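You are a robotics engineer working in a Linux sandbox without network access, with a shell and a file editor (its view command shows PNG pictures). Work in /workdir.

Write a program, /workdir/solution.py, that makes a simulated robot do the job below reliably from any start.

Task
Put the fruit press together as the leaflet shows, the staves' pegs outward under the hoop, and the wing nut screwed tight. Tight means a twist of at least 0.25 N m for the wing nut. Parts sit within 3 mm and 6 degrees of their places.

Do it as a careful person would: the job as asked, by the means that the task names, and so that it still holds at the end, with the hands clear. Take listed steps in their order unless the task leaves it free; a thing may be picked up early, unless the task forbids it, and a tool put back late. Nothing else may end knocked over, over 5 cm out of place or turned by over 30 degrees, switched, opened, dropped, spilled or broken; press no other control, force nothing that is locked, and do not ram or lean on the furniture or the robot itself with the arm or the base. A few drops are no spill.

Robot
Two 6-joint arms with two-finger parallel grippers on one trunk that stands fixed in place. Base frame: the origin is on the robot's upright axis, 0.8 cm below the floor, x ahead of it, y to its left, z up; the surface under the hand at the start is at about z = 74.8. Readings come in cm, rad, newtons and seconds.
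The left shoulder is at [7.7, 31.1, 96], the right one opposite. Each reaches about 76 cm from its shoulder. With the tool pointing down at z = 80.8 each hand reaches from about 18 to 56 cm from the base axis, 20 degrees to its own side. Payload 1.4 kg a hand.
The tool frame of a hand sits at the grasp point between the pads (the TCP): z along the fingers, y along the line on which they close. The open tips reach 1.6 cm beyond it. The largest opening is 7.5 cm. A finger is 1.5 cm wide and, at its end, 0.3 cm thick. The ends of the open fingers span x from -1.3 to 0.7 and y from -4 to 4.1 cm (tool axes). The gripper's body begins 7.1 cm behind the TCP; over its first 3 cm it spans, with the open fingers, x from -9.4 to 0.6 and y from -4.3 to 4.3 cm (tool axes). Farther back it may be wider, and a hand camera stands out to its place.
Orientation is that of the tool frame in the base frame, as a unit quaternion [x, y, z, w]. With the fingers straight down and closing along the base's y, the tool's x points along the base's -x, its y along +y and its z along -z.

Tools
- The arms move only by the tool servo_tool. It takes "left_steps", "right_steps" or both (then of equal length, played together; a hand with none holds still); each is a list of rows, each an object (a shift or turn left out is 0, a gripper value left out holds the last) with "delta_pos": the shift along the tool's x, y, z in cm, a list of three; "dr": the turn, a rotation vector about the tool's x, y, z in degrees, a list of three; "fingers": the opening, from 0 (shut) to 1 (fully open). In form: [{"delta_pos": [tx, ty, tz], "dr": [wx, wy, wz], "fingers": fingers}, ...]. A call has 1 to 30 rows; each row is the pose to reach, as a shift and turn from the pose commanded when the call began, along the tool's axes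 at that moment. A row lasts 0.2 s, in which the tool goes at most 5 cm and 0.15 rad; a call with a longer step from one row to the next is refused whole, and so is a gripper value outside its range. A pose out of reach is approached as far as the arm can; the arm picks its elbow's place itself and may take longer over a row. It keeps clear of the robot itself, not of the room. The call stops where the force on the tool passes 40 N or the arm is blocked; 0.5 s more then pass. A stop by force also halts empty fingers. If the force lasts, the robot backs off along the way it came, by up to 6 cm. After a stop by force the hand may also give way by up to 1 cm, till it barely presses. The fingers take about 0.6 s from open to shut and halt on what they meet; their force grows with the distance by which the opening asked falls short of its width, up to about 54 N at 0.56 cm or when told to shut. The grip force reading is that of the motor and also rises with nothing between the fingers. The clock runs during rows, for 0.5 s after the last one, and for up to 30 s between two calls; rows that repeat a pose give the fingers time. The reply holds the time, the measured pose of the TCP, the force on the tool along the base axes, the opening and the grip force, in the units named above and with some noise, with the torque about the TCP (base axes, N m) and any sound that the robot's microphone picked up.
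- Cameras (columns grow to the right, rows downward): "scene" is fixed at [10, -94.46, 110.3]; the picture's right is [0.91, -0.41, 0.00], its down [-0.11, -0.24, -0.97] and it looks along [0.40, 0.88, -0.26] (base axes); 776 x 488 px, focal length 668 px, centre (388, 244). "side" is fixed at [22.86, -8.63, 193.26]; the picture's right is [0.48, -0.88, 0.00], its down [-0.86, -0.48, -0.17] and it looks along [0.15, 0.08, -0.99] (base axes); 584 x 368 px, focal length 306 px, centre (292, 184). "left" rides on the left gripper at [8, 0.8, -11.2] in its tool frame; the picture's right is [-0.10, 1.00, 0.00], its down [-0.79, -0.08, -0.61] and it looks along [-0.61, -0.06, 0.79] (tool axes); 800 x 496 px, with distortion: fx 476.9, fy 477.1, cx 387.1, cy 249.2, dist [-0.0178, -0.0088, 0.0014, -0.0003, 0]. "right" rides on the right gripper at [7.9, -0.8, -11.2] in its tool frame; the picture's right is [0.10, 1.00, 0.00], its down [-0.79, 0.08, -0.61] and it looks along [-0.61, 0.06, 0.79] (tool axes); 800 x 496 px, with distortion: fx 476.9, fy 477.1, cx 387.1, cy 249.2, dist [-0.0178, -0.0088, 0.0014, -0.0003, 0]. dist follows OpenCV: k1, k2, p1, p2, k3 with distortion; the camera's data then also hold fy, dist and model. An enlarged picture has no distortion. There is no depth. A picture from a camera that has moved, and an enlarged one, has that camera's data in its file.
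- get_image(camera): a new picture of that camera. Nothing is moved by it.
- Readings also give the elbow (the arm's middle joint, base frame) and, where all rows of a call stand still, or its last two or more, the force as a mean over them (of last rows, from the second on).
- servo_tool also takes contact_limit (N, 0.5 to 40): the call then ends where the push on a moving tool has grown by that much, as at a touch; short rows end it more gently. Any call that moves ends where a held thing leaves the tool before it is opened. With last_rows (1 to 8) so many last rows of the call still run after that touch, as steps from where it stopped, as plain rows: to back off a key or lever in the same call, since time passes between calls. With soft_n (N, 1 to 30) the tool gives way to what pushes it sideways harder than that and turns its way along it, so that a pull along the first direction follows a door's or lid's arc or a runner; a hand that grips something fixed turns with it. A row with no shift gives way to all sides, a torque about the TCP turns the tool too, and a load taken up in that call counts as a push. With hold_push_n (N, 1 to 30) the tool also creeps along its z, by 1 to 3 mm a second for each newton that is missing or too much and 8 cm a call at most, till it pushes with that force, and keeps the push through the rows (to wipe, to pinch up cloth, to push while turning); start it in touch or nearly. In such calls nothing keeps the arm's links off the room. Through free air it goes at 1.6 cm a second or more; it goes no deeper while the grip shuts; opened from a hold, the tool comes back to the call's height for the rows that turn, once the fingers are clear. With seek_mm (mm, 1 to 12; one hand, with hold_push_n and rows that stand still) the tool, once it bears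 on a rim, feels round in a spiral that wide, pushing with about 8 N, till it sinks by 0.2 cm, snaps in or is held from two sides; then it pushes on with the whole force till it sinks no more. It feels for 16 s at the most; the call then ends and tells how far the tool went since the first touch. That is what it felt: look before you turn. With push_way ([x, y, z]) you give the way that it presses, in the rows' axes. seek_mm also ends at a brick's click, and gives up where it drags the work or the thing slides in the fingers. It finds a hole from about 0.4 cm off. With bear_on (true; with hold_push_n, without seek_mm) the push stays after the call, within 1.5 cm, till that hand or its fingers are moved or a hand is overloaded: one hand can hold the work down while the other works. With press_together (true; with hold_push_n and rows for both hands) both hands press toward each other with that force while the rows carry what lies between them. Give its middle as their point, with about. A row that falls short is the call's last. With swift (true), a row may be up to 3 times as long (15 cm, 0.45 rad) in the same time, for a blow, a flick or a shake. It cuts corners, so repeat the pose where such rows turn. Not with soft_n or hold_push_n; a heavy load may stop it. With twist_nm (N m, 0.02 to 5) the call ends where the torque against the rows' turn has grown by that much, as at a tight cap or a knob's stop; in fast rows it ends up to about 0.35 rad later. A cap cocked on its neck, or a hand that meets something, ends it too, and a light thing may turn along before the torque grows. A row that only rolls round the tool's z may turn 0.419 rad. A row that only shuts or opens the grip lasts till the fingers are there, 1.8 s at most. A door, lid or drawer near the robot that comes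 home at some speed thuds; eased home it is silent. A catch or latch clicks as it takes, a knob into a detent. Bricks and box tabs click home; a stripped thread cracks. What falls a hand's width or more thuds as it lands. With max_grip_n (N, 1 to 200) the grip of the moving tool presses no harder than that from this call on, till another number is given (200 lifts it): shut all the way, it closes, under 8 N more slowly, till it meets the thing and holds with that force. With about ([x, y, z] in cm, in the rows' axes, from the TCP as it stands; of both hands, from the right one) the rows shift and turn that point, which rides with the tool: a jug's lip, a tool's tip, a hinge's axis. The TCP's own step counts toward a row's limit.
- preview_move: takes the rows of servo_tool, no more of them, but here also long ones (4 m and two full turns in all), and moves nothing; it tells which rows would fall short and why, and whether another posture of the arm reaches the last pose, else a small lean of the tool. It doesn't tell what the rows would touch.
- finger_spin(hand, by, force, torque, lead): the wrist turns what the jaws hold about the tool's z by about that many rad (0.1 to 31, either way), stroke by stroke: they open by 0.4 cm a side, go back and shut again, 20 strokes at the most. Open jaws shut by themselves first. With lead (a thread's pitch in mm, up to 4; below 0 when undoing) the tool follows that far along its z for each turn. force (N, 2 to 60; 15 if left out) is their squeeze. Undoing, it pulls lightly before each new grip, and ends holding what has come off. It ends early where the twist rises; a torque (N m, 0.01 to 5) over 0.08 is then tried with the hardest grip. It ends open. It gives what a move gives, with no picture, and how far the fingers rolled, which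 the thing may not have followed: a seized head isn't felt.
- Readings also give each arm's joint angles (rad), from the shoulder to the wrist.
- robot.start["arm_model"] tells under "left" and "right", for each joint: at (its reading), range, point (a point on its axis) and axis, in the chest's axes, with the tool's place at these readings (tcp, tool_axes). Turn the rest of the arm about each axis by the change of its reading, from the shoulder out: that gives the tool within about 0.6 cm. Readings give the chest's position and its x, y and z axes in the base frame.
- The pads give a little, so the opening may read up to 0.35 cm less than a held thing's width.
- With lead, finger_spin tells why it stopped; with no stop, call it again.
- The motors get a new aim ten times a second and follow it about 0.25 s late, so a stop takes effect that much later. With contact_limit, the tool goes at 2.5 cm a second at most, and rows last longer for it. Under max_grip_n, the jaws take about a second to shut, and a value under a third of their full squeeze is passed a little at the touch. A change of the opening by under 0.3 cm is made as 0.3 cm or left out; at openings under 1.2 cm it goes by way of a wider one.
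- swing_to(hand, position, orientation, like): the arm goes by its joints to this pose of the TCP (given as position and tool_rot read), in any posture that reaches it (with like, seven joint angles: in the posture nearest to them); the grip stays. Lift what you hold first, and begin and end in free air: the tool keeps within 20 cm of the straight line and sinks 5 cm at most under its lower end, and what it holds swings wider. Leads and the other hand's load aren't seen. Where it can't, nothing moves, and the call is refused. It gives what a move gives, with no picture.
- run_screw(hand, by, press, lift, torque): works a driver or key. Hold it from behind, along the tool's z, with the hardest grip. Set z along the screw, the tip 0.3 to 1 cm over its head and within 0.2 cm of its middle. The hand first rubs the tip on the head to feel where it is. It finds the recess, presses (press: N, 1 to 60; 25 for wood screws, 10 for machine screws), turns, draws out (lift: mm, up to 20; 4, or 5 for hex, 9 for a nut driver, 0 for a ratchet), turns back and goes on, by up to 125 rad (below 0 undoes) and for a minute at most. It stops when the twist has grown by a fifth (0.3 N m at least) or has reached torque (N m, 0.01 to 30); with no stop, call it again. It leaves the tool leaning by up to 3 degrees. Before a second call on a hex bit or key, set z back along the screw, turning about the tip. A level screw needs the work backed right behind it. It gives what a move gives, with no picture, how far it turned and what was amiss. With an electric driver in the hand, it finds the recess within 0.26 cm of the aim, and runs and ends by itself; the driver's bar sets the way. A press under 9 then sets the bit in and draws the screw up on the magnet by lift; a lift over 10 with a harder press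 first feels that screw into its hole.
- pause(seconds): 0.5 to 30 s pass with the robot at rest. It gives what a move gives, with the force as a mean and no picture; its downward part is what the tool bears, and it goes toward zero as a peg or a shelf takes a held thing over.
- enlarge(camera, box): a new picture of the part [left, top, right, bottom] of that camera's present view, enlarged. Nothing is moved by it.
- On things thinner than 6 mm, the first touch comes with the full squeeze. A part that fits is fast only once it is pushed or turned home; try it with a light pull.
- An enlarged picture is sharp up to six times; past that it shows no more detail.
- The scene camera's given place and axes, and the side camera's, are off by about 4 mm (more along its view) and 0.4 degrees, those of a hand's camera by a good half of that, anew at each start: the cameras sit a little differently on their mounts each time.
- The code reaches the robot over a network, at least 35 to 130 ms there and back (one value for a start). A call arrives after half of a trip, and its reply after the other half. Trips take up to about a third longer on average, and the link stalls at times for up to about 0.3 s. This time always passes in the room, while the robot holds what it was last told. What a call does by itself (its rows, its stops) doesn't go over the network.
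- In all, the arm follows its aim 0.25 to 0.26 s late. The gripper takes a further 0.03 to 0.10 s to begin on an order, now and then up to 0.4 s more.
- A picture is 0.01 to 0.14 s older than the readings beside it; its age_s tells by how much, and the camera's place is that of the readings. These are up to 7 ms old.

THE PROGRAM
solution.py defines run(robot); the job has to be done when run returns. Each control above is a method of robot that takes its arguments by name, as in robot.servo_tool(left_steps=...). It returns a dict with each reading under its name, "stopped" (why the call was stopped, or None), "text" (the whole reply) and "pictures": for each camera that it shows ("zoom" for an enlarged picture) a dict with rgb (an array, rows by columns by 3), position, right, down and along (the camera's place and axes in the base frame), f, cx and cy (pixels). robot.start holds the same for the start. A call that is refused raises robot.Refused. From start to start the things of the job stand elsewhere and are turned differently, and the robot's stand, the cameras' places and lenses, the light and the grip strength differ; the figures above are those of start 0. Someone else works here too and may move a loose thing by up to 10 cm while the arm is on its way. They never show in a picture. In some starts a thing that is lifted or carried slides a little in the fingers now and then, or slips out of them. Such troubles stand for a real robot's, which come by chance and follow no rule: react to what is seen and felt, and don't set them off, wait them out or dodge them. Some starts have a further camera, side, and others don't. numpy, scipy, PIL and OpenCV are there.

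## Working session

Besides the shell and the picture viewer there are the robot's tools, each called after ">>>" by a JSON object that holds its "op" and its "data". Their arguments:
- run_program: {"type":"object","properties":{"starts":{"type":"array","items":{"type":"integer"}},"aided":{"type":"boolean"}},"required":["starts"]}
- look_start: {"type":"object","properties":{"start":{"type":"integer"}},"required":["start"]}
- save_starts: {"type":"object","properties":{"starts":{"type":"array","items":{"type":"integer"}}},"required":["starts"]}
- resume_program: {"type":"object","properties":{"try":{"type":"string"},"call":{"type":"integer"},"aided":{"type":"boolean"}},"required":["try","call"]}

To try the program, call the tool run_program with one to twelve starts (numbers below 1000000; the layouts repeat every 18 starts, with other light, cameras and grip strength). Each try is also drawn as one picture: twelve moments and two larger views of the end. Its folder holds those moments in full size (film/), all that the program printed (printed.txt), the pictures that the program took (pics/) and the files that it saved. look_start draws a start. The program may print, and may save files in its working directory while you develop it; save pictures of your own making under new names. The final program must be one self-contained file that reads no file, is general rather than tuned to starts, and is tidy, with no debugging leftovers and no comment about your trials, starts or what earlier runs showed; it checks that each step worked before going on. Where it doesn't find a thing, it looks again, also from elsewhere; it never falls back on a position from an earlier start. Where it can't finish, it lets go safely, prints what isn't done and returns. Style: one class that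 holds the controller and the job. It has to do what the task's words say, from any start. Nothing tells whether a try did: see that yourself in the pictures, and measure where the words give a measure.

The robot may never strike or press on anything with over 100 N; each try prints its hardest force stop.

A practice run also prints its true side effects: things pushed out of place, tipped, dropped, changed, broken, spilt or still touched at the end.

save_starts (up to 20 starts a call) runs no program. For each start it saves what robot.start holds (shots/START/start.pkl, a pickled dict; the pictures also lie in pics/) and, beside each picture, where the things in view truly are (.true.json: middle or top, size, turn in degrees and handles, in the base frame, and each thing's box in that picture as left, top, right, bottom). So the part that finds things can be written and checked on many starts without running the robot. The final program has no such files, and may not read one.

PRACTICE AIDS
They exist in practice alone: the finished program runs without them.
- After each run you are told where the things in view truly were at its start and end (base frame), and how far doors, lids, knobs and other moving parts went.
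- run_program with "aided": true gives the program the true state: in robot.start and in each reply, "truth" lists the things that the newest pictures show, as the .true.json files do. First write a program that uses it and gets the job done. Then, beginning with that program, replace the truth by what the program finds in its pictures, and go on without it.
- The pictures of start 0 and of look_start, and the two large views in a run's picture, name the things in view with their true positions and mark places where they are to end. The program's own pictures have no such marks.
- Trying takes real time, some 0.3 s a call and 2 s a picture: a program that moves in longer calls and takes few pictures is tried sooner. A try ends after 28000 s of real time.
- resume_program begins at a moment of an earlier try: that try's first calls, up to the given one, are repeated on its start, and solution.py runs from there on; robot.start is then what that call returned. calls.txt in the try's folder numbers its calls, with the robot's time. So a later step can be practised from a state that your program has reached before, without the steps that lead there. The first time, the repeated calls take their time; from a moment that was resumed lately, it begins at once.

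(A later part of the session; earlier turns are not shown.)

```bash
cd /workdir && ls && wc -l src/* && ./lg 027_start73 200 | head -300
```

```text
build
exp
lg
old
pics
py
res
runs
shots
solution.py
src
start0
tmp
tools
virt_all
   116 src/a_head.py
    95 src/b_mesh.py
   155 src/c_parts.py
   365 src/d_vision.py
   303 src/e_arm.py
   220 src/f_state.py
   196 src/g_motion.py
   229 src/h_find.py
   103 src/i_plan.py
   274 src/j_hands.py
   292 src/k_job.py
     3 src/z_run.py
  2351 total
[54|27|12]   sweep left [35. 40.] 12.1
[57|29|13]   sweep left [55. 29.] 6.3
[61|31|14]   sweep left [32. 25.] 4.8
[66|33|15]   sweep left [31. -2.] 2.1
[70|35|16]   sweep left [30. 46.] 2.0
[74|37|17]   sweep left [53. -4.] 0.9
[80|40|18]   sweep left [47. 51.] 0.7
[84|42|19]   sweep left [56. 19.] 0.7
[87|44|20]   sweep left [53. -4.] 0.7
[94|47|21]   sweep right [ 33. -53.] 5.7
[98|49|22]   sweep right [ 65. -62.] 4.0
[102|51|23]   sweep right [ 32. -38.] 3.8
[106|53|24]   sweep right [ 32. -59.] 1.7
[112|56|25]   sweep right [ 53. -12.] 1.1
[117|59|26]   sweep right [ 66. -62.] 0.9
[121|61|27]   sweep right [ 32. -39.] 0.8
[125|63|28]   sweep right [ 53. -12.] 0.8
[129|65|29]   sweep right [ 53. -12.] 0.6
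[136|73|104]   peg 4.59 -0.09 4.68
[136|73|104]   peg 1.97 -0.73 2.7
[136|73|104]   peg 2.85 -0.0 2.85
[136|73|104]   peg 2.86 -1.7 4.56
[136|73|104]   peg 0.0 -2.13 2.13
[136|73|104]   peg 0.91 -1.53 2.44
[136|73|104]   peg 1.41 -1.27 2.68
[136|73|104]   peg 3.43 -0.55 3.98
[136|73|104] CHECKPOINT surveyed 73
[136|73|104] pan [54. -8.] shift [-10.  -4.   0.] 55.0 [252.]
[136|73|104] plan stave 4.6 [('r', [36.0, -13.0], 0, 1.0), ('r', [37.0, -34.0], 0, 1.0)]
[172|76|105]   peg 0.41 -0.11 1.52
[180|81|106]   in hand [-0.2  -0.05 -0.06  0.59 -0.15  0.18]
[183|83|107]   in hand [-0.2  -0.04 -0.07  0.52 -0.07  0.22]
[191|89|108]   peg 0.43 -0.11 1.54
[200|94|109] drag [('r', [54.0, -8.0], 50, 1.2), ('r', [44.0, -12.0], 50, 1.2)]
[203|95|109]   drag 9 [0.8 0.1 0.2] 2 [14.8, 4.7, -10.0] 1.1
[204|96|109]   drag 10.1 [ 0.4 -0.1  0.2] 1 [13.1, 4.9, -9.9] 1.13
[206|97|109]   drag 10.6 [ 0.4 -0.   0.2] 2 [13.4, 3.7, -3.7] 1.13
[208|98|109]   drag 11.2 [ 0.3 -0.2  0.1] 2 [13.1, 3.2, -2.6] 1.13
[210|99|109]   drag 11.4 [ 0.3 -0.5  0.1] 2 [13.1, 0.0, -2.1] 1.13
[212|100|109]   drag 11.6 [ 0.  -0.7  0.1] 2 [10.2, -3.8, -1.1] 1.13
[214|101|109]   drag 11.6 [ 0.2 -0.1  0.2] 1 [12.2, -6.0, -2.3] 1.13
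[233|111|116] pan [ 44. -12.] shift [0. 0. 0.] 42.0 [42.]
[233|111|116] CHECKPOINT before half plate 111
[233|111|116] plan half plate 4.8 [('r', [42.0, -46.0], 1, 1.4), ('r', [46.0, -13.0], 0, 1.4)]
[246|117|118]   in hand [-0.09 -0.    0.03 -0.42 -0.39 -0.03]
[250|119|119]   in hand [-0.1  -0.01  0.04 -0.4  -0.14 -0.07]
[262|128|122]   try 0 aim [0. 0.] hover [ 0.12 -0.1   1.45] -> [ 0.04 -0.1   0.5  -0.02  0.    0.02] [-0.8, -0.2, 2.3]
[263|129|122]   down 0 [ 0.1   0.21 -0.1   0.14  0.29 -0.22] [0.6, 0.2, 1.7]
[268|135|125]   LEFT half plate [-0.03  0.03 -0.04  0.62 -0.11 -0.3 ]
[268|135|125] plan half plate 11.8 [('r', [56.0, -46.0], 21, 1.4), ('r', [43.0, -47.0], 20, 1.4), ('r', [43.0, -47.0], 10, 1.4), ('r', [42.0, -11.0], 10, 1.4)]
[285|143|126] STOPPED stopped in row 7 (right hand): the held thing left the tool; the commanded pose is now the measured one [] [-0.32  0.98  1.04  0.77  1.43 -0.4 ]
[285|143|126] SLIPPED half plate [ 55.9 -45.7   5.1]
[285|143|126] LOOK FOR half plate [ 56. -46.   2.] 0
[285|143|126] swing right
[295|152|131] CHECKPOINT look 152
[295|152|135]   found [ 56.  -46.    0.9] [-0.    0.01  1.  ] [0.82 1.38]
[295|152|135] plan half plate 11.8 [('r', [56.0, -46.0], 20, 1.4), ('r', [43.0, -47.0], 20, 1.4), ('r', [43.0, -47.0], 10, 1.4), ('r', [42.0, -11.0], 10, 1.4)]
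[313|162|137]   in hand [-0.07 -0.01  0.07 -0.38 -0.46 -0.13]
[316|164|138]   in hand [-0.08 -0.01  0.08 -0.47 -0.25 -0.2 ]
[325|170|139] plan half plate 6.4 [('r', [43.0, -47.0], 9, 1.4), ('r', [42.0, -11.0], 10, 1.4)]
[334|176|141]   in hand [ 0.02 -0.01  0.19 -0.29  0.38 -0.08]
[341|179|142]   in hand [ 0.03 -0.01  0.18 -0.35  1.07 -0.1 ]
[352|187|145]   try 0 aim [0. 0.] hover [0.03 0.03 1.82] -> [-0.15 -0.15  0.51  0.02 -0.07  0.29] [1.0, 0.8, 1.8]
[353|188|145]   down 0 [ 0.08  0.   -0.01  0.05 -0.14  0.03] [-0.4, 0.5, 3.8]
[358|194|148]   LEFT half plate [ 0.05 -0.04 -0.02  0.31 -0.02  0.22]
[358|194|148] CHECKPOINT before beech block 194
[358|194|148] plan beech block 5.7 [('r', [47.0, -36.0], 0, 2.2), ('r', [45.0, -11.0], 0, 2.2)]
[373|201|150]   in hand [ 0.06 -0.06  0.2   0.52 -0.29 -0.23]
[377|203|151]   in hand [ 0.11 -0.05  0.14  0.4   0.45 -0.35]
[388|211|154]   try 0 aim [0. 0.] hover [0.04 0.   2.53] -> [-0.1  -0.01  1.47 -0.02  0.43  0.03] [0.4, 0.2, 1.8]
[390|212|154]   down 0 [-0.07 -0.17 -0.09  0.08  0.1   0.16] [0.4, 0.9, 2.3]
[395|218|157]   LEFT beech block [ 0.02 -0.05 -0.03  0.05  0.86 -0.22]
[395|218|157] plan beech block 12.9 [('r', [63.0, -60.0], 50, 2.2), ('r', [48.0, -40.0], 50, 2.2), ('r', [48.0, -40.0], 0, 2.2), ('r', [43.0, -14.0], 0, 2.2)]
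[408|225|159]   in hand [ 0.12 -0.02 -0.23 -0.34  0.77  0.13]
[412|227|160]   in hand [ 0.06 -0.02 -0.17 -0.34  0.73  0.06]
[420|233|161] plan beech block 5.7 [('r', [48.0, -40.0], 0, 2.2), ('r', [43.0, -14.0], 0, 2.2)]
[430|239|163]   in hand [-0.02 -0.05  0.08  0.4  -0.   -0.18]
[432|241|164]   in hand [-0.01 -0.05  0.08  0.46  0.22 -0.23]
[442|248|167]   try 0 aim [0. 0.] hover [ 0.   -0.01  2.55] -> [-0.12  0.02  2.   -0.04  0.03  0.14] [1.4, -1.4, 5.8]
[450|255|170]   try 1 aim [ 0.05 -0.01] hover [ 0.04 -0.01  2.6 ] -> [-0.03 -0.04  2.14  0.09  0.06  0.18] [1.5, 0.1, 5.6]
[461|264|173]   try 2 aim [ 0.02 -0.  ] hover [0.06 0.04 2.44] -> [-0.06 -0.06  1.38 -0.19 -0.08  0.04] [0.8, -0.7, 1.8]
[463|265|173]   down 0 [ 0.14 -0.03  0.03 -0.54 -0.52 -0.07] [1.1, 0.6, 5.2]
[468|271|176]   LEFT beech block [ 0.07 -0.16 -0.03  0.04  0.96 -0.13]
[468|271|176] CHECKPOINT before drilled block 271
[468|271|176] nudge drilled block [-8.9 -1.2  0.   0.   0.   0. ] [-0.23  1.25  0.74  0.64  1.45 -1.79]
[481|276|177]   poked [0.07 0.17 0.21] [-0.6, 0.7, 3.1]
[485|277|177] STOPPED stopped in row 18 (right hand): the force on the tool passed its limit at 40 N (the readings are from after the stop); the commanded pose is now the measured one [] [-0.25  1.11 
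[485|277|177]   poked [ 2.26  1.31 -3.35] [-3.8, 0.8, 3.4]
[489|278|177]   poked [0.26 0.   0.2 ] [6.2, -1.1, -1.7]
[489|278|177] swing right
[495|281|177] LOOK FOR drilled block [ 60. -48.   1.] 0
[504|289|182] CHECKPOINT look 289
[504|289|186]   found [ 65.5 -46.8   1.7] [-0.    1.   -0.01] [0.86 0.95]
[504|289|186] nudge drilled block [-8.6  2.5  0.   0.   0.   0. ] [-0.24  1.19  0.84  0.7   1.48 -1.8 ]
[514|293|187]   poked [-0.12  0.15  0.17] [-1.1, 1.1, 2.8]
[521|295|187]   poked [-0.14 -0.02  0.  ] [7.1, -3.4, 4.9]
[527|297|187]   poked [ 0.17 -0.03  0.03] [6.7, -1.8, -1.2]
[534|299|187] LOOK FOR drilled block [ 57. -44.   1.] 0
[544|308|192] CHECKPOINT look 308
[544|308|196]   found [ 57.3 -44.9   1.7] [0. 1. 0.] [0.84 0.96]
[544|308|196] plan drilled block 14.1 [('r', [57.0, -45.0], 50, 3.6), ('r', [39.0, -27.0], 40, 3.6), ('r', [39.0, -27.0], 20, 3.4), ('r', [44.0, -12.0], 70, 3.4)]
[561|317|198]   refit drilled block 0.6 0.59 [ 0.  0.  0. -0. -0.  0.]
[561|317|198]   in hand [-0.02 -0.03 -0.02 -0.29 -0.13 -0.1 ]
[569|320|199]   in hand [-0.02 -0.    0.06 -0.38  0.21 -0.19]
[577|326|200] plan drilled block 7.1 [('r', [39.0, -27.0], 20, 3.4), ('r', [44.0, -12.0], 70, 3.4)]
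[588|332|202]   in hand [-0.04 -0.03  0.13 -0.24 -0.04 -0.26]
[592|334|203]   in hand [-0.05 -0.03  0.13 -0.23  0.1  -0.19]
[597|339|206]   try 0 aim [0. 0.] hover [-0.06  0.02  7.08] -> [ 0.03  0.07  5.52 -0.24 -0.15 -0.12] [0.8, 0.0, 3.1]
[600|340|206]   down 0 [-0.13 -0.04 -0.04  0.3   0.35  0.18] [0.3, -0.7, 4.5]
[605|346|209]   LEFT drilled block [-0.08 -0.11 -0.04  0.73  0.08  0.34]
[605|346|209] CHECKPOINT before stave 346
[605|346|209] plan stave 6.0 [('r', [37.0, -34.0], 10, 1.0), ('r', [49.0, -15.0], 10, 1.0)]
[611|348|210]   peg 0.52 -0.13 1.65
[616|352|211]   in hand [-0.02 -0.04  0.09  0.4  -0.06  0.02]
[620|354|212]   in hand [ 0.01 -0.04  0.05  0.36 -0.06  0.02]
[632|363|215]   try 0 aim [0. 0.] hover [-0.08  0.01  1.88] -> [ 0.02  0.02  0.52  0.1   0.07 -0.07] [1.1, 0.0, 1.6]
[634|364|215]   down 0 [-0.04 -0.02 -0.06 -0.04  0.04  0.1 ] [1.1, 0.2, 2.9]
[639|370|218]   peg 0.99 -0.23 2.22
[639|370|218]   LEFT stave [-0.02  0.02  0.03  0.13 -0.22 -0.26]
[639|370|218] plan stave 7.0 [('r', [38.0, -0.0], 10, 1.0), ('r', [47.0, -7.0], 10, 1.0)]
[643|372|219]   peg 0.37 -0.2 1.57
[651|377|220]   in hand [ 0.09  0.02  0.16 -0.45  0.14 -0.05]
[655|379|221]   in hand [ 0.09  0.01  0.18 -0.25  0.11  0.09]
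[668|388|224]   try 0 aim [0. 0.] hover [-0.02 -0.04  1.79] -> [-0.03  0.02  0.63 -0.07 -0.1  -0.03] [-1.7, -0.4, 0.7]
[670|389|224]   down 0 [-0.04 -0.01 -0.1   0.01  0.04  0.09] [0.4, -0.2, 1.7]
[675|395|227]   peg 0.75 0.02 1.73
[675|395|227]   LEFT stave [-0.03 -0.01  0.03  0.01  0.04  0.06]
[675|395|227] plan stave 8.3 [('r', [35.0, 9.0], 20, 1.0), ('r', [50.0, -11.0], 20, 1.0)]
[683|398|228]   peg 0.4 -0.12 1.52
[691|403|229]   in hand [ 0.02  0.01  0.13 -0.51 -0.02 -0.2 ]
[695|405|230]   in hand [ 0.03  0.01  0.12 -0.52  0.05 -0.43]
[704|412|233]   try 0 aim [0. 0.] hover [ 0.07 -0.    1.84] -> [ 0.1  -0.03  1.24 -0.14 -0.27 -0.49] [5.2, 1.0, 9.7]
[711|419|236]   try 1 aim [-0.04  0.01] hover [-0.03  0.    1.81] -> [ 0.09  0.1   0.73 -0.09  0.07 -0.16] [0.3, 0.1, 2.9]
[713|420|236]   down 0 [ 0.02 -0.04  0.05 -0.09 -0.14  0.03] [0.9, 0.5, 4.8]
[718|426|239]   peg 1.13 0.08 2.05
[718|426|239]   LEFT stave [ 0.02 -0.04  0.04  0.04  0.08  0.07]
[718|426|239] plan stave 10.6 [('l', [41.0, 34.0], 0, 1.0), ('l', [37.0, 2.0], 0, 1.0), ('r', [37.0, 2.0], 10, 1.0), ('r', [43.0, -7.0], 10, 1.0)]
[726|427|239] swing left
[733|431|240]   peg 0.34 -0.04 1.38
[740|436|241]   in hand [ 0.01 -0.    0.2  -0.07 -0.2   0.1 ]
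[744|438|242]   in hand [ 0.    0.01  0.19 -0.18 -0.31  0.13]
[753|444|243]   peg 0.19 -0.25 1.45
[753|444|243] plan stave 6.2 [('r', [37.0, 2.0], 10, 1.0), ('r', [43.0, -7.0], 10, 1.0)]
[765|448|244]   peg 0.36 0.08 1.28
[774|454|245]   in hand [-0.02 -0.01 -0.    0.06  0.04  0.33]
[777|456|246]   in hand [-0.01 -0.01 -0.01  0.09  0.09  0.33]
[784|462|249]   try 0 aim [0. 0.] hover [-0.03 -0.02  1.89] -> [-0.03 -0.03  0.63  0.05  0.22  0.04] [0.7, 0.5, 2.2]
[786|463|249]   down 0 [ 0.05 -0.   -0.    0.   -0.09 -0.09] [1.1, 0.7, 4.6]
[790|469|252]   peg 0.81 0.02 1.78
[790|469|252]   LEFT stave [ 0.01 -0.03  0.03  0.05 -0.05 -0.1 ]
[790|469|252] plan stave 10.2 [('l', [44.0, 42.0], 0, 1.0), ('l', [37.0, 2.0], 0, 1.0), ('r', [37.0, 2.0], 10, 1.0), ('r', [45.0, -18.0], 10, 1.0)]
[801|472|253]   peg 0.44 -0.11 1.55
[806|476|254]   in hand [-0.05 -0.    0.    0.02 -0.03  0.17]
[813|479|255]   in hand [-0.09  0.    0.06 -0.01 -0.18  0.25]
[822|485|256]   peg 0.4 -0.16 1.56
[822|485|256] plan stave 5.8 [('r', [37.0, 2.0], 10, 1.0), ('r', [45.0, -18.0], 10, 1.0)]
[835|489|257]   peg 0.38 -0.15 1.53
[841|494|258]   in hand [-0.   -0.03  0.13  0.27 -0.3  -0.06]
[848|497|259]   in hand [ 0.01 -0.03  0.12  0.25 -0.17 -0.02]
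[854|503|262]   try 0 aim [0. 0.] hover [-0.01  0.04  1.8 ] -> [ 0.01  0.    0.61 -0.03 -0.03 -0.02] [0.5, 0.4, 1.7]
[856|504|262]   down 0 [-0.   -0.01  0.01 -0.12 -0.09 -0.02] [1.1, -0.4, 4.3]
[860|510|265]   peg 1.15 0.03 2.12
[860|510|265]   LEFT stave [ 0.02  0.    0.04  0.15 -0.05 -0.26]
[860|510|265] plan stave 10.3 [('l', [48.0, 36.0], 0, 1.0), ('l', [37.0, 2.0], 0, 1.0), ('r', [37.0, 2.0], 10, 1.0), ('r', [39.0, -9.0], 10, 1.0)]
[873|514|266]   peg 0.47 0.06 1.41
[880|518|267]   in hand [-0.01  0.01  0.03 -0.16 -0.52 -0.07]
[884|520|268]   in hand [-0.04  0.01  0.07 -0.13 -0.01 -0.22]
[893|526|269]   peg 0.42 -0.13 1.55
[893|526|269] plan stave 5.9 [('r', [37.0, 2.0], 11, 1.0), ('r', [39.0, -9.0], 10, 1.0)]
[903|530|270]   peg 0.33 -0.14 1.47
[912|536|271]   in hand [-0.13 -0.03  0.13  0.44  0.37  0.03]
[915|538|272]   in hand [-0.12 -0.03  0.11  0.33  0.41 -0.01]
[923|545|275]   try 0 aim [0. 0.] hover [ 0.01 -0.    1.77] -> [-0.04 -0.02  0.61 -0.   -0.26  0.16] [0.6, -0.2, 2.2]
[925|546|275]   down 0 [-0.03  0.03  0.02 -0.24 -0.15 -0.23] [1.9, 0.5, 5.3]
[930|552|278]   peg 0.77 -0.13 1.9
[930|552|278]   LEFT stave [-0.04 -0.02  0.03  0.07 -0.1  -0.13]
[930|552|278] plan stave 9.9 [('l', [52.0, 15.0], 40, 1.0), ('l', [41.0, -17.0], 40, 1.0)]
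[941|556|279]   peg 0.27 -0.06 1.32
[947|560|280]   in hand [-0.02 -0.01 -0.01  0.35 -0.48  0.15]
[952|563|281]   in hand [ 0.02 -0.   -0.07  0.34 -0.31 -0.01]
[966|572|284]   try 0 aim [0. 0.] hover [ 0.27 -0.07  1.49] -> [-0.02 -0.02  0.47 -0.02  0.08  0.03] [1.9, -3.8, 2.2]
[968|573|284]   down 0 [-0.01 -0.02 -0.02  0.25  0.06 -0.01] [0.5, -2.8, 2.6]
[973|579|287]   peg 1.38 0.08 2.3
[973|579|287]   LEFT stave [ 0.02  0.02  0.04  0.01 -0.23  0.08]
[973|579|287] plan stave 8.8 [('l', [51.0, 27.0], 30, 1.0), ('l', [38.0, -14.0], 30, 1.0)]
[978|581|288]   peg 0.27 -0.06 1.33
[985|586|289]   in hand [-0.1   0.02  0.11  0.05 -0.29  0.38]
[989|588|290]   in hand [-0.07  0.02  0.09  0.04 -0.02  0.46]
[997|595|293]   try 0 aim [0. 0.] hover [ 0.02 -0.01  1.84] -> [ 0.15 -0.06  0.79  0.23  0.2  -0.3 ] [0.8, 0.0, 3.0]
[999|596|293]   down 0 [-0.04 -0.05 -0.02  0.27  0.14  0.04] [-2.2, 2.0, 2.2]
[1004|602|296]   peg 1.02 0.0 2.02
[1004|602|296]   LEFT stave [ 0.02 -0.    0.04 -0.09  0.06  0.19]
[1004|602|296] CHECKPOINT before hoop 602
[1004|602|296] nudge hoop [-3.1  4.9  0.  -0.  -0.  -1.3] [ 0.36  1.22  0.98  0.34  1.49 -1.65]
[1015|606|297]   poked [ 0.3  -0.23  0.15] [10.2, -4.0, -2.6]
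[1022|608|297]   poked [ 0.68 -0.83  1.06] [6.2, -1.2, -1.9]
[1026|609|297]   poked [-0.02  0.19  0.12] [5.0, -1.3, -2.3]
[1028|610|297] LOOK FOR hoop [66. 24.  0.] 0
[1039|618|302] CHECKPOINT look 618
[1039|618|306]   found [65.  22.9  0.7] [ 0. -0.  1.] [0.7  1.11]
[1039|618|306] nudge hoop [-3.7  4.7  0.  -0.   0.  -0. ] [ 0.15  1.21  0.88  0.88  1.62 -1.75]
[1049|621|307]   refit hoop 0.61 0.6 [ 0.  -0.   0.1 -0.7  0.6 -0.3]
[1055|623|307]   poked [-0.09 -0.02  0.08] [-1.3, -0.2, 2.7]
[1059|624|307]   poked [ 0.42 -0.69  0.16] [8.9, -1.5, -1.5]
[1063|625|307]   poked [-0.3  -0.14 -0.18] [8.1, -0.4, -1.6]
[1065|626|307] LOOK FOR hoop [61. 28.  0.] 0
[1074|634|312] CHECKPOINT look 634
[1074|634|316]   found [62.3 26.4  0.8] [0. 0. 1.] [0.68 0.96]
[1074|634|316] nudge hoop [-1.9  5.7  0.   0.   0.   0. ] [ 0.07  1.25  0.77  0.94  1.62 -1.25]
[1081|636|317]   refit hoop 0.61 0.59 [ 0.  -0.   0.1 -0.2 -0.  -0.1]
[1087|638|317]   poked [-0.12 -0.04  0.01] [-0.4, 0.2, 1.8]
[1091|639|317]   poked [ 0.34 -0.75  0.04] [9.6, -1.5, -1.0]
[1094|640|317]   poked [-0.1  -0.23 -0.29] [9.0, -0.1, -1.8]
[1100|642|317] LOOK FOR hoop [60. 32.  0.] 0
[1109|650|322] CHECKPOINT look 650
[1109|650|326]   found [60.6 30.6  0.8] [-0. -0.  1.] [0.69 1.12]
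[1109|650|326] nudge hoop [-1.3 -4.4  0.   0.  -0.  -1. ] [-0.15  1.33  0.73  0.43  1.28  0.19]
[1123|655|327]   poked [ 0.04 -0.11  0.26] [-9.5, -0.9, 1.4]
[1129|657|327]   poked [0.7  0.62 0.62] [10.1, 0.9, -1.8]
[1134|658|327]   poked [ 0.   -0.14 -0.4 ] [9.0, 0.3, -3.1]
[1138|659|327] LOOK FOR hoop [59. 26.  0.] 0
[1148|668|332] CHECKPOINT look 668
[1148|668|336]   found [59.1 25.   0.8] [ 0. -0.  1.] [0.67 1.08]
[1148|668|336] nudge hoop [ 0.3  3.   0.  -0.   0.   0. ] [ 0.08  1.24  0.77  1.04  1.56 -1.57]
[1159|671|337]   refit hoop 0.62 0.59 [-0.   0.   0.1  0.  -0.1 -0. ]
[1165|673|337]   poked [-0.01 -0.06  0.26] [-0.9, 0.0, 1.8]
[1167|674|337]   poked [ 0.12 -0.63  0.14] [-10.1, -1.2, 1.0]
[1172|675|337]   poked [-0.06 -0.1  -0.41] [10.4, -1.5, -0.7]
[1174|676|337] LOOK FOR hoop [59. 28.  0.] 0
[1183|684|342] CHECKPOINT look 684
[1183|684|346]   found [59.3 26.4  0.8] [-0. -0.  1.] [0.67 1.05]
[1183|684|346] nudge hoop [-1.   2.8  0.   0.   0.   0. ] [ 0.05  1.2   0.86  1.1   1.56 -1.87]
[1195|687|347]   refit hoop 0.62 0.6 [ 0.  -0.   0.2 -0.3  0.2 -0. ]
[1200|689|347]   poked [-0.08  0.16  0.09] [-1.7, 0.0, 2.5]
[1204|690|347]   poked [ 0.15 -0.44  0.02] [11.1, -0.9, -0.5]
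[1207|691|347]   poked [-0.1  -0.03 -0.21] [9.0, -0.5, -1.3]
[1209|692|347] LOOK FOR hoop [58. 29.  0.] 0
[1218|700|352] CHECKPOINT look 700
[1218|700|356]   found [58.9 28.   0.8] [-0. -0.  1.] [0.69 1.11]
[1218|700|356] nudge hoop [-1.   2.8  0.  -0.   0.   0. ] [ 0.02  1.16  0.92  1.07  1.56 -1.87]
[1229|703|357]   refit hoop 0.62 0.61 [ 0.  -0.   0.2 -0.2  0.   0. ]
[1234|705|357]   poked [-0.07 -0.01  0.08] [0.9, 0.7, 1.7]
[1238|706|357]   poked [ 0.12 -0.37 -0.12] [10.7, -1.7, -1.5]
[1241|707|357]   poked [-0.06 -0.03 -0.26] [9.7, 0.4, -1.1]
[1248|709|357] LOOK FOR hoop [58. 31.  0.] 0
[1257|717|362] CHECKPOINT look 717
[1257|717|366]   found [58.3 29.7  0.8] [-0. -0.  1.] [0.69 1.21]
[1257|717|366] nudge hoop [ 0.  3.  0.  0. -0. -0.] [-0.    1.27  0.71  1.07  1.59 -1.27]
[1268|721|367]   poked [-0.42  0.17 -0.28] [-3.2, 0.5, 1.8]
[1270|722|367]   poked [ 0.08 -0.54  0.14] [-11.0, -2.4, 1.1]
[1274|723|367]   poked [-0.07 -0.09 -0.2 ] [10.2, 0.6, -1.6]
[1280|725|367] LOOK FOR hoop [58. 33.  0.] 0
[1289|733|372] CHECKPOINT look 733
[1289|733|376]   found [58.4 31.3  0.7] [ 0. -0.  1.] [0.68 1.14]
[1289|733|376] nudge hoop [-1.2  2.7  0.  -0.   0.   0. ] [-0.04  1.14  0.98  1.04  1.56 -1.87]
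[1295|735|377]   refit hoop 0.61 0.6 [-0.   0.   0.1  0.  -0.1  0. ]
[1300|737|377]   poked [-0.15  0.04 -0.04] [-2.7, 0.1, 2.4]
[1303|738|377]   poked [ 0.19 -0.22 -0.08] [10.0, -0.2, -2.4]
[1307|739|377]   poked [ 0.    0.   -0.13] [8.5, -0.4, -1.8]
[1314|741|377] LOOK FOR hoop [57. 34.  0.] 0
[1324|750|382] CHECKPOINT look 750
[1324|750|386]   found [57.7 32.9  0.8] [ 0. -0.  1.] [0.69 1.05]
[1324|750|386] nudge hoop [ 0.2 -3.   0.   0.  -0.  -0. ] [-0.04  1.15  0.97  0.94  1.56  1.6 ]
[1341|755|387]   poked [-0.07  0.05 -0.01] [-0.5, -0.6, 3.0]
[1343|756|387]   poked [-0.05  0.56  0.  ] [-10.2, 1.2, 2.3]
[1347|757|387]   poked [-0.1   0.16 -0.26] [9.1, 1.2, -1.3]
[1350|758|387] LOOK FOR hoop [58. 30.  0.] 0
[1359|766|392] CHECKPOINT look 766
[1359|766|396]   found [57.7 31.3  0.8] [-0. -0.  1.] [0.7  1.13]
[1359|766|396] nudge hoop [ 0.1 -3.   0.  -0.   0.   0. ] [-0.02  1.23  0.8   1.03  1.53  1.29]
[1367|769|397]   refit hoop 0.62 0.6 [ 0.   0.   0.1  0.1 -0.1  0. ]
[1373|771|397]   poked [-0.06 -0.03  0.09] [0.2, 0.7, 2.1]
[1376|772|397]   poked [-0.02  0.46  0.08] [-9.5, 1.3, 2.1]
[1380|773|397]   poked [-0.04  0.05 -0.24] [10.4, -0.1, -0.8]
[1382|774|397] LOOK FOR hoop [58. 28.  0.] 0
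[1391|782|402] CHECKPOINT look 782
[1391|782|406]   found [57.7 29.6  0.8] [-0. -0.  1.] [0.71 1.13]
[1391|782|406] nudge hoop [ 0.  3.  0. -0. -0. -0.] [-0.    1.23  0.8   1.03  1.59 -1.27]
[1401|786|407]   poked [-0.21  0.11 -0.09] [-0.6, -0.1, 2.4]
[1404|787|407]   poked [ 0.05 -0.58  0.11] [-11.0, -1.8, 1.9]
[1408|788|407]   poked [-0.06 -0.11 -0.28] [9.1, -0.5, -0.6]
[1413|790|407] LOOK FOR hoop [58. 33.  0.] 0
[1423|798|412] CHECKPOINT look 798
[1423|798|416]   found [57.7 31.2  0.7] [-0. -0.  1.] [0.7  1.21]
[1423|798|416] nudge hoop [ 0.1 -3.   0.   0.   0.   0. ] [-0.01  1.23  0.8   1.03  1.53  1.29]
[1433|801|417]   refit hoop 0.61 0.61 [ 0.   0.  -0.   0.6 -0.2 -0.6]
[1439|803|417]   poked [-0.03  0.2   0.02] [0.6, 0.2, 2.2]
[1442|804|417]   poked [0.08 0.48 0.14] [-9.8, 1.2, 1.3]
[1446|805|417]   poked [-0.14  0.08 -0.34] [9.0, -0.6, -1.3]
[1448|806|417] LOOK FOR hoop [58. 28.  0.] 0
[1457|814|422] CHECKPOINT look 814
[1457|814|426]   found [57.7 29.5  0.8] [-0. -0.  1.] [0.71 1.13]
[1457|814|426] nudge hoop [0. 3. 0. 0. 0. 0.] [-0.    1.23  0.8   1.03  1.59 -1.27]
[1467|818|427]   poked [-0.18 -0.09 -0.15] [-2.0, 0.9, 1.4]
[1469|819|427]   poked [-0.27 -0.59 -0.33] [-8.8, -1.2, 0.3]
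[1473|820|427]   poked [ 0.   -0.06 -0.36] [11.1, 0.2, -1.1]
[1479|822|427] LOOK FOR hoop [58. 32.  0.] 0
[1488|830|432] CHECKPOINT look 830
[1488|830|436]   found [57.7 31.2  0.7] [-0. -0.  1.] [0.7  1.23]
[1488|830|436] nudge hoop [ 0.1 -3.   0.   0.  -0.  -0. ] [-0.02  1.23  0.8   1.03  1.53  1.29]
```

```bash
cd /workdir && cat src/a_head.py src/b_mesh.py src/c_parts.py
```

```text
"""Assembles the fruit press as its leaflet shows.

Lengths are in cm and angles in rad. Poses are 4 x 4 matrices in the base frame, lifted so that
the table top is at z = 0. The parts are known by their shapes, whose edges are fitted to the
pictures; one Kalman filter keeps track of the parts, the cameras and the errors of the arms.
"""
import itertools
from types import SimpleNamespace

import cv2
import numpy as np
from scipy import ndimage
from scipy.spatial import ConvexHull
from scipy.spatial.transform import Rotation

X, Y, UP = np.eye(3)
DEG = np.pi / 180


# ---------------------------------------------------------------- poses

def length(vectors):
    return np.sqrt(np.einsum("...i,...i", vectors, vectors))


def unit(vectors):
    vectors = np.asarray(vectors, float)
    return vectors / (length(vectors)[..., None] + 1e-12)


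def crossing(vector):
    """The matrix that takes the cross product with a vector."""
    x, y, z = vector
    return np.array([[0, -z, y], [z, 0, -x], [-y, x, 0]])


def rot(vector):
    return cv2.Rodrigues(np.array(vector, float))[0]


def rotvec(matrix):
    return Rotation.from_matrix(matrix).as_rotvec()


def pose(position=(0, 0, 0), rotation=np.eye(3)):
    result = np.eye(4)
    result[:3, :3], result[:3, 3] = rotation, position
    return result


def turn(angle, axis=UP):
    return pose(rotation=rot(np.multiply(axis, angle)))


def facing(position, z, y):
    """The pose with this z axis whose y axis is nearest to y."""
    x = unit(np.cross(y, z))
    return pose(position, np.c_[x, np.cross(unit(z), x), unit(z)])


def inverse(frame):
    return np.linalg.inv(frame)


def apply(frame, points):
    return np.asarray(points, float) @ frame[:3, :3].T + frame[:3, 3]


def raised(frame, height):
    return pose(UP * height) @ frame


def nudged(frame, step):
    """The frame shifted by step[:3] and turned about its own origin by step[3:]."""
    return pose(frame[:3, 3] + step[:3], rot(step[3:]) @ frame[:3, :3])


def difference(frame, origin):
    """The step that nudges origin onto frame."""
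    return np.r_[frame[:3, 3] - origin[:3, 3], rotvec(frame[:3, :3] @ origin[:3, :3].T)]


def lever(offset):
    """Turns the step of a frame into that of a point which rides on it at this offset."""
    result = np.eye(6)
    result[:3, 3:] = -crossing(offset)
    return result


def apart(first, second):
    """Distance and angle between poses."""
    cosine = ((first[..., :3, :3] * second[..., :3, :3]).sum((-1, -2)) - 1) / 2
    return length(first[..., :3, 3] - second[..., :3, 3]), np.arccos(np.clip(cosine, -1, 1))


def heading(vector):
    return np.arctan2(vector[1], vector[0])


def circle(count):
    return np.arange(count) * 2 * np.pi / count


def level(angle):
    return np.array([np.cos(angle), np.sin(angle), 0])


def spread_out(points, gap):
    """Indices of some of the points, such that none is farther than gap from a chosen one."""
    chosen, distances = [], np.full(len(points), np.inf)
    while distances.max() > gap:
        chosen.append(distances.argmax())
        distances = np.minimum(distances, length(points - points[chosen[-1]]))
    return np.array(chosen)


# ---------------------------------------------------------------- shapes

TABLE, RED, STEEL, MIRROR, BAND, PEG, OAK, BEECH, DARKWOOD, BLACK, PAPER, GLOSS = range(12)


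def loft(rings, stuff, closed=False, top=None):
    """A solid through a row of outlines: its corners, faces and the faces' materials."""
    rings = np.asarray(rings, float)
    count, size = rings.shape[:2]
    index = np.arange(count * size).reshape(count, size)
    faces = [[index[i, j], index[i, (j + 1) % size],
              index[(i + 1) % count, (j + 1) % size], index[(i + 1) % count, j]]
             for i in range(count if closed else count - 1) for j in range(size)]
    if not closed:
        faces += [list(index[0, ::-1]), list(index[-1])]
    corners = rings.reshape(-1, 3)
    if sum(area_vector(corners[face]) @ corners[face[0]] for face in faces) < 0:
        faces = [face[::-1] for face in faces]
    stuffs = [stuff] * (len(faces) - 1) + [stuff if top is None else top]
    return corners, faces, stuffs


def area_vector(outline):
    return np.cross(outline, np.roll(outline, -1, axis=0)).sum(0) / 2


def prism(outline, low, high, stuff, top=None):
    return loft([[(x, y, z) for x, y in outline] for z in (low, high)], stuff, top=top)


def box(xs, ys, zs, stuff, top=None):
    outline = [(xs[0], ys[0]), (xs[1], ys[0]), (xs[1], ys[1]), (xs[0], ys[1])]
    return prism(outline, *zs, stuff, top)


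def lathe(profile, sides, stuff, hollow=False):
    angles = np.arange(sides) * 2 * np.pi / sides
    return loft([[(r * np.cos(a), r * np.sin(a), z) for a in angles] for r, z in profile],
                stuff, closed=hollow)


def placed(frame, solid):
    return (apply(frame, solid[0]),) + solid[1:]


def make_shape(solids, spacing=0.25):
    """Joins solids into a mesh, with points along its edges for the fitting."""
    corners, faces, stuffs = [], [], []
    for points, polygons, materials in solids:
        faces += [np.array(polygon) + len(corners) for polygon in polygons]
        corners += list(points)
        stuffs += materials
    corners = np.array(corners)
    normals = unit([area_vector(corners[face]) for face in faces])
    sides = {}
    for k, face in enumerate(faces):
        for a, b in zip(face, np.roll(face, -1)):
            sides.setdefault((min(a, b), max(a, b)), []).append(k)
    ends, sides = corners[np.array(list(sides))], np.array(list(sides.values()))
    spans = ends[:, 1] - ends[:, 0]
    counts = np.round(np.linalg.norm(spans, axis=1) / spacing).astype(int)
    edge = np.repeat(np.arange(len(ends)), counts)
    along = np.concatenate([(np.arange(n) + 0.5) / max(n, 1) for n in counts])
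    return SimpleNamespace(
        corners=corners, faces=faces, normals=normals, stuffs=np.array(stuffs),
        anchors=corners[[face[0] for face in faces]],
        points=ends[edge, 0] + along[:, None] * spans[edge],
        ends=ends, edge=edge, along=along,  # DEV
        ways=unit(spans)[edge], sides=normals[sides[edge]])


def block(xs, ys, zs, rounding=0, wall=np.inf):
    """An obstacle: a box whose upright edges may be rounded and which may be hollow."""
    spans = np.array([xs, ys, zs], float)
    return np.r_[spans.mean(1), np.ptp(spans, axis=1) / 2, rounding, wall]


def column(radius, zs, wall=np.inf):
    return block((-radius, radius), (-radius, radius), zs, radius, wall)


def distance_to(blocks, points):
    """Signed distance from points to the nearest of some obstacles."""
    nearest = np.inf
    for *box_, rounding, wall in blocks:
        x, y, z = np.moveaxis(np.abs(points - box_[:3]) - box_[3:] + (rounding, rounding, 0), -1, 0)
        flat = corner_distance(x, y) - rounding
        nearest = np.minimum(nearest, corner_distance(np.maximum(flat, -flat - wall), z))
    return nearest


def corner_distance(a, b):
    return np.where((a > 0) & (b > 0), np.sqrt(a * a + b * b), np.maximum(a, b))


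# ---------------------------------------------------------------- the things on the table

def both(size):
    return -size, size


def rectangle(x, y, z):
    return [(x, y, z), (-x, y, z), (-x, -y, z), (x, -y, z)]


def rest_poses(shape, twins):
    """The ways in which a shape can lie on the table, upright first; its origin is its middle."""
    planes, rests = ConvexHull(shape.corners).equations, []
    for plane in sorted(planes, key=lambda plane: (plane[2] > -0.9999, -plane[3])):
        up, height = -plane[:3], -plane[3]
        rest = raised(inverse(facing((0, 0, 0), up, Y if abs(up[1]) < 0.7 else X)), height)
        sole = apply(inverse(rest), [(0.08 * height + 0.05) * level(angle) for angle in circle(8)])
        steady = (sole @ planes[:, :3].T + planes[:, 3]).max() < 1e-6
        if steady and all(old[2, :3] @ twin[:3, :3] @ up < 0.97 for old in rests for twin in twins):
            rests.append(rest)
    return rests


def grips_for(pinches, twins):
    """All ways to hold a part: the tool's pose in its axes, the jaws' gap and a cost."""
    jaws = {}
    for (point, axis, gap, cost), twin, sign in itertools.product(pinches, twins, (-1, 1)):
        frame = twin @ facing(point, X if axis is UP else -UP, sign * axis)
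        jaws[tuple(frame[:3, 1::2].round(3).flat)] = frame, gap, cost
    slants = [turn(angle, Y) @ pose(-PAD) for angle in circle(36)]
    tools = np.array([frame @ slant for frame, _, _ in jaws.values() for slant in slants])
    gaps, costs = (np.repeat([jaw[k] for jaw in jaws.values()], len(slants)) for k in (1, 2))
    return SimpleNamespace(tools=tools, gaps=gaps, costs=costs)


def make_kind(name, stuff, solids, blocks, pinches=(), twins=(), mass=0.0, spacing=0.25):
    """A kind of thing. A pinch is a point, the way that the jaws close, their gap and a cost."""
    shape, twins = make_shape(solids, spacing), np.array([np.eye(4), *twins])
    some = spread_out(shape.points, 3 * spacing)
    return SimpleNamespace(
        name=name, stuff=stuff, shape=shape, blocks=blocks, twins=twins, mass=mass,
        grips=grips_for(pinches, twins[:4]),
        rests=rest_poses(shape, twins) if mass else [np.eye(4)], size=length(shape.corners).max(),
        outline=shape.points[some], outward=unit(shape.sides[some].sum(1)))


PAD = np.array([-0.35, 0, 0.75])
FLIPS = [turn(np.pi, axis) for axis in (X, Y, UP)]
FLOOR, SLOT_TOP, SPINDLE_TOP, PITCH = 3.0, 4.4, 15.0, 0.175
PLATE_MIDDLE = np.array([0, 2.3, 0.95])


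def pan_kind():
    solids = [lathe([(9.36, 2.52), (9.6, 4.16), (9.22, 4.16), (9.1, FLOOR)], 64, RED),
              lathe([(0.6, FLOOR), (0.6, 14.82), (0.48, 14.94)], 16, STEEL),
              box(both(4.56), both(0.1), (FLOOR, 3.94), RED),
              box(both(1.65), (-12.15, -9.3), (2.52, 2.88), RED)]
    solids += [box((k * 1.36, k * 1.65), (-12.15, -9.3), (2.88, 3.91), RED) for k in (-1, 1)]
    corner = [(4.98, 1.92), (6.69, 1.92), (6.69, 2.77), (6.09, 3.37), (4.88, 2.16)]
    socket = [box(xs, both(1.92), (FLOOR, 4.35), MIRROR, STEEL) for xs in ((4.98, 5.31), (6.36, 6.69))]
    socket.append(prism(corner, FLOOR, 4.35, MIRROR, STEEL))
    solids += [placed(turn(angle), solid) for angle in circle(8) for solid in socket]
    blocks = [column(9.6, (0, FLOOR)), column(9.6, (0, 4.2), 0.4), column(7, (0, SLOT_TOP), 2),
              column(0.6, (0, SPINDLE_TOP)), block(both(1.65), (-12.2, -9.4), (2.5, 4))]
    pinches = [(5.5 * UP, level(angle), 1.2, 0) for angle in circle(24)[:12]]
    return make_kind("pan", RED, solids, blocks, pinches, spacing=0.4)


def plate_kind():
    outline = [4.87 * level(angle)[:2] for angle in np.linspace(0.051, np.pi - 0.051, 25)]
    outline += [(-0.74, 0.25), (-0.74, 0.73), (0.74, 0.73), (0.74, 0.25)]
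    handle = both(0.67), (1.36, 4.24), (1.37, 3.54)
    solids = [prism(outline, 0.03, 1.37, DARKWOOD), box(*handle, DARKWOOD)]
    blocks = [block(both(x), (0.25, y), (0, 1.4)) for x, y in ((4.8, 2.2), (4, 3.7), (2.6, 4.8))]
    blocks = np.array(blocks + [block(*handle)]) - np.r_[PLATE_MIDDLE, np.zeros(5)]
    pinches = [((0, 0.7, 2), X, 1.4, 0), ((0, 1.4, 2), X, 1.4, 0.3), ((0, 0.5, 2), Y, 2.9, 1)]
    return make_kind("half plate", DARKWOOD, [placed(pose(-PLATE_MIDDLE), s) for s in solids],
                     blocks, pinches, mass=0.04)


def beech_kind():
    pinches = [((0, 2.3, 1.3), X, 2.2, 0), ((0, 0, 1.3), X, 2.2, 0), ((0, 0, 1.1), Y, 7, 4),
               ((0.3, 0, 0), UP, 4, 0), ((0.3, 2.3, 0), UP, 4, 0.5)]
    return make_kind("beech block", BEECH, [box(both(1.07), both(3.46), both(1.94), BEECH)],
                     [block(both(1.1), both(3.5), both(2))], pinches, FLIPS, 0.045)


def drilled_kind():
    half = [0.68 * level(angle)[:2] for angle in np.linspace(np.pi / 2, -np.pi / 2, 11)]
    half += [(0, -1.68), (3.97, -1.68), (3.97, 1.68), (0, 1.68)]
    solids = [placed(turn(angle), prism(half, -1.75, 1.75, BEECH)) for angle in circle(2)]
    pinches = [((0, 0, 0.6), Y, 3.4, 0), ((2.8, 0, 0.6), Y, 3.4, 1), ((1.8, 0.5, 0), UP, 3.6, 0)]
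    return make_kind("drilled block", BEECH, solids, [block(both(4), both(1.7), both(1.8))],
                     pinches, FLIPS, 0.065)


def stave_kind():
    solids = [loft([rectangle(1.89, 0.5, -4.96), rectangle(1.89, 0.5, 4.37),
                    rectangle(1.65, 0.29, 4.92)], OAK),
              placed(pose((0, 0, 1.73), rot(X * np.pi / 2)),
                     lathe([(0.33, 0.5), (0.33, 1.32)], 12, PEG))]
    blocks = [block(both(1.9), both(0.5), both(5)), block(both(0.33), (-1.35, 0), (1.4, 2.1))]
    pinches = [((0, 0, 3.5), Y, 1, 0), ((0, 0, 3.5), X, 3.8, 1.5), ((0, 0, 0), X, 3.8, 1.5)]
    pinches += [((0, y, 1), X, 3.8, 2) for y in both(0.7)]
    return make_kind("stave", OAK, solids, blocks, pinches, mass=0.03)


def hoop_kind():
    lugs = [((k * 6.9, k * 9.57), both(0.68), both(0.76)) for k in (-1, 1)]
    solids = [lathe([(6.68, -0.78), (7.04, -0.78), (7.04, 0.78), (6.68, 0.78)], 64, BAND, True)]
    solids += [box(*lug, BAND, STEEL) for lug in lugs]
    blocks = [column(7.04, both(0.8), 0.36)] + [block(*lug) for lug in lugs]
    pinches = [((8.4, 0, z), Y, 1.4, 2 * z) for z in (0.25, 0.6)]
    return make_kind("hoop", BAND, solids, blocks, pinches, FLIPS, 0.2, 0.35)


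def disc_kind():
    profile = [(0.64, -0.56), (2.69, -0.56), (2.69, 0.45), (2.59, 0.55), (0.64, 0.55)]
    twins = [turn(angle) @ flip for angle in circle(24) for flip in (np.eye(4), FLIPS[0])]
    return make_kind("disc", BLACK, [lathe(profile, 36, BLACK, True)], [column(2.7, both(0.6))],
                     [((0, 0, z), Y, 5.4, z) for z in (0.45, 0.75)], twins[1:], 0.19, 0.2)


def nut_kind():
    wing = loft([[(x, -y, low), (x, y, low), (x, y, low + 1.5), (x, -y, low + 1.5)]
                 for x, y, low in ((1.2, 0.59, -0.9), (4.37, 0.43, -0.11))], GLOSS)
    hub = lathe([(0.63, -1.47), (1.41, -1.47), (1.41, 0.7), (1.3, 0.86), (0.63, 0.86)], 24, GLOSS, True)
    blocks = [column(1.4, (-1.5, 0.9)), block(both(4.4), both(0.55), (-0.9, 1.4))]
    pinches = [((0, 0, -0.1), level(flat * DEG), 2.8, cost) for flat, cost in ((67.5, 0), (112.5, 0.8))]
    return make_kind("wing nut", RED, [hub, wing, placed(FLIPS[2], wing)], blocks,
                     pinches, FLIPS[2:], 0.12, 0.2)


def rack_kind():
    ys, zs = [-5.49, -4.09, -2.91, 2.91, 4.09, 5.49], (0, 1.32)
    xs = [-13] + [6.2 * k + x for k in (-1.5, -0.5, 0.5, 1.5) for x in both(1.98)] + [13]
    solids = [box(both(13), ys[i:i + 2], zs, BEECH) for i in (0, 2, 4)]
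    solids += [box(xs[j:j + 2], ys[i:i + 2], zs, BEECH) for i in (1, 3) for j in range(0, 10, 2)]
    solids.append(box(both(12), both(4.5), (0, 0.4), BEECH))
    return make_kind("rack", BEECH, solids, [block(both(13), both(5.5), (0, 1.4))], spacing=0.6)


def leaflet_kind():
    """The leaflet's board, with its origin in the middle of its lower edge."""
    board = both(21), (0, 30), (-0.4, 0)
    kind = make_kind("leaflet", PAPER, [box(*board, PAPER)], [block(*board[:2], (-20, 0))], spacing=1)
    kind.rests = [raised(turn(60 * DEG, X), 0.4)]
    return kind


PAN, PLATE, BLOCK, DRILLED = pan_kind(), plate_kind(), beech_kind(), drilled_kind()
STAVE, HOOP, DISC, NUT = stave_kind(), hoop_kind(), disc_kind(), nut_kind()
RACK, LEAFLET = rack_kind(), leaflet_kind()
```

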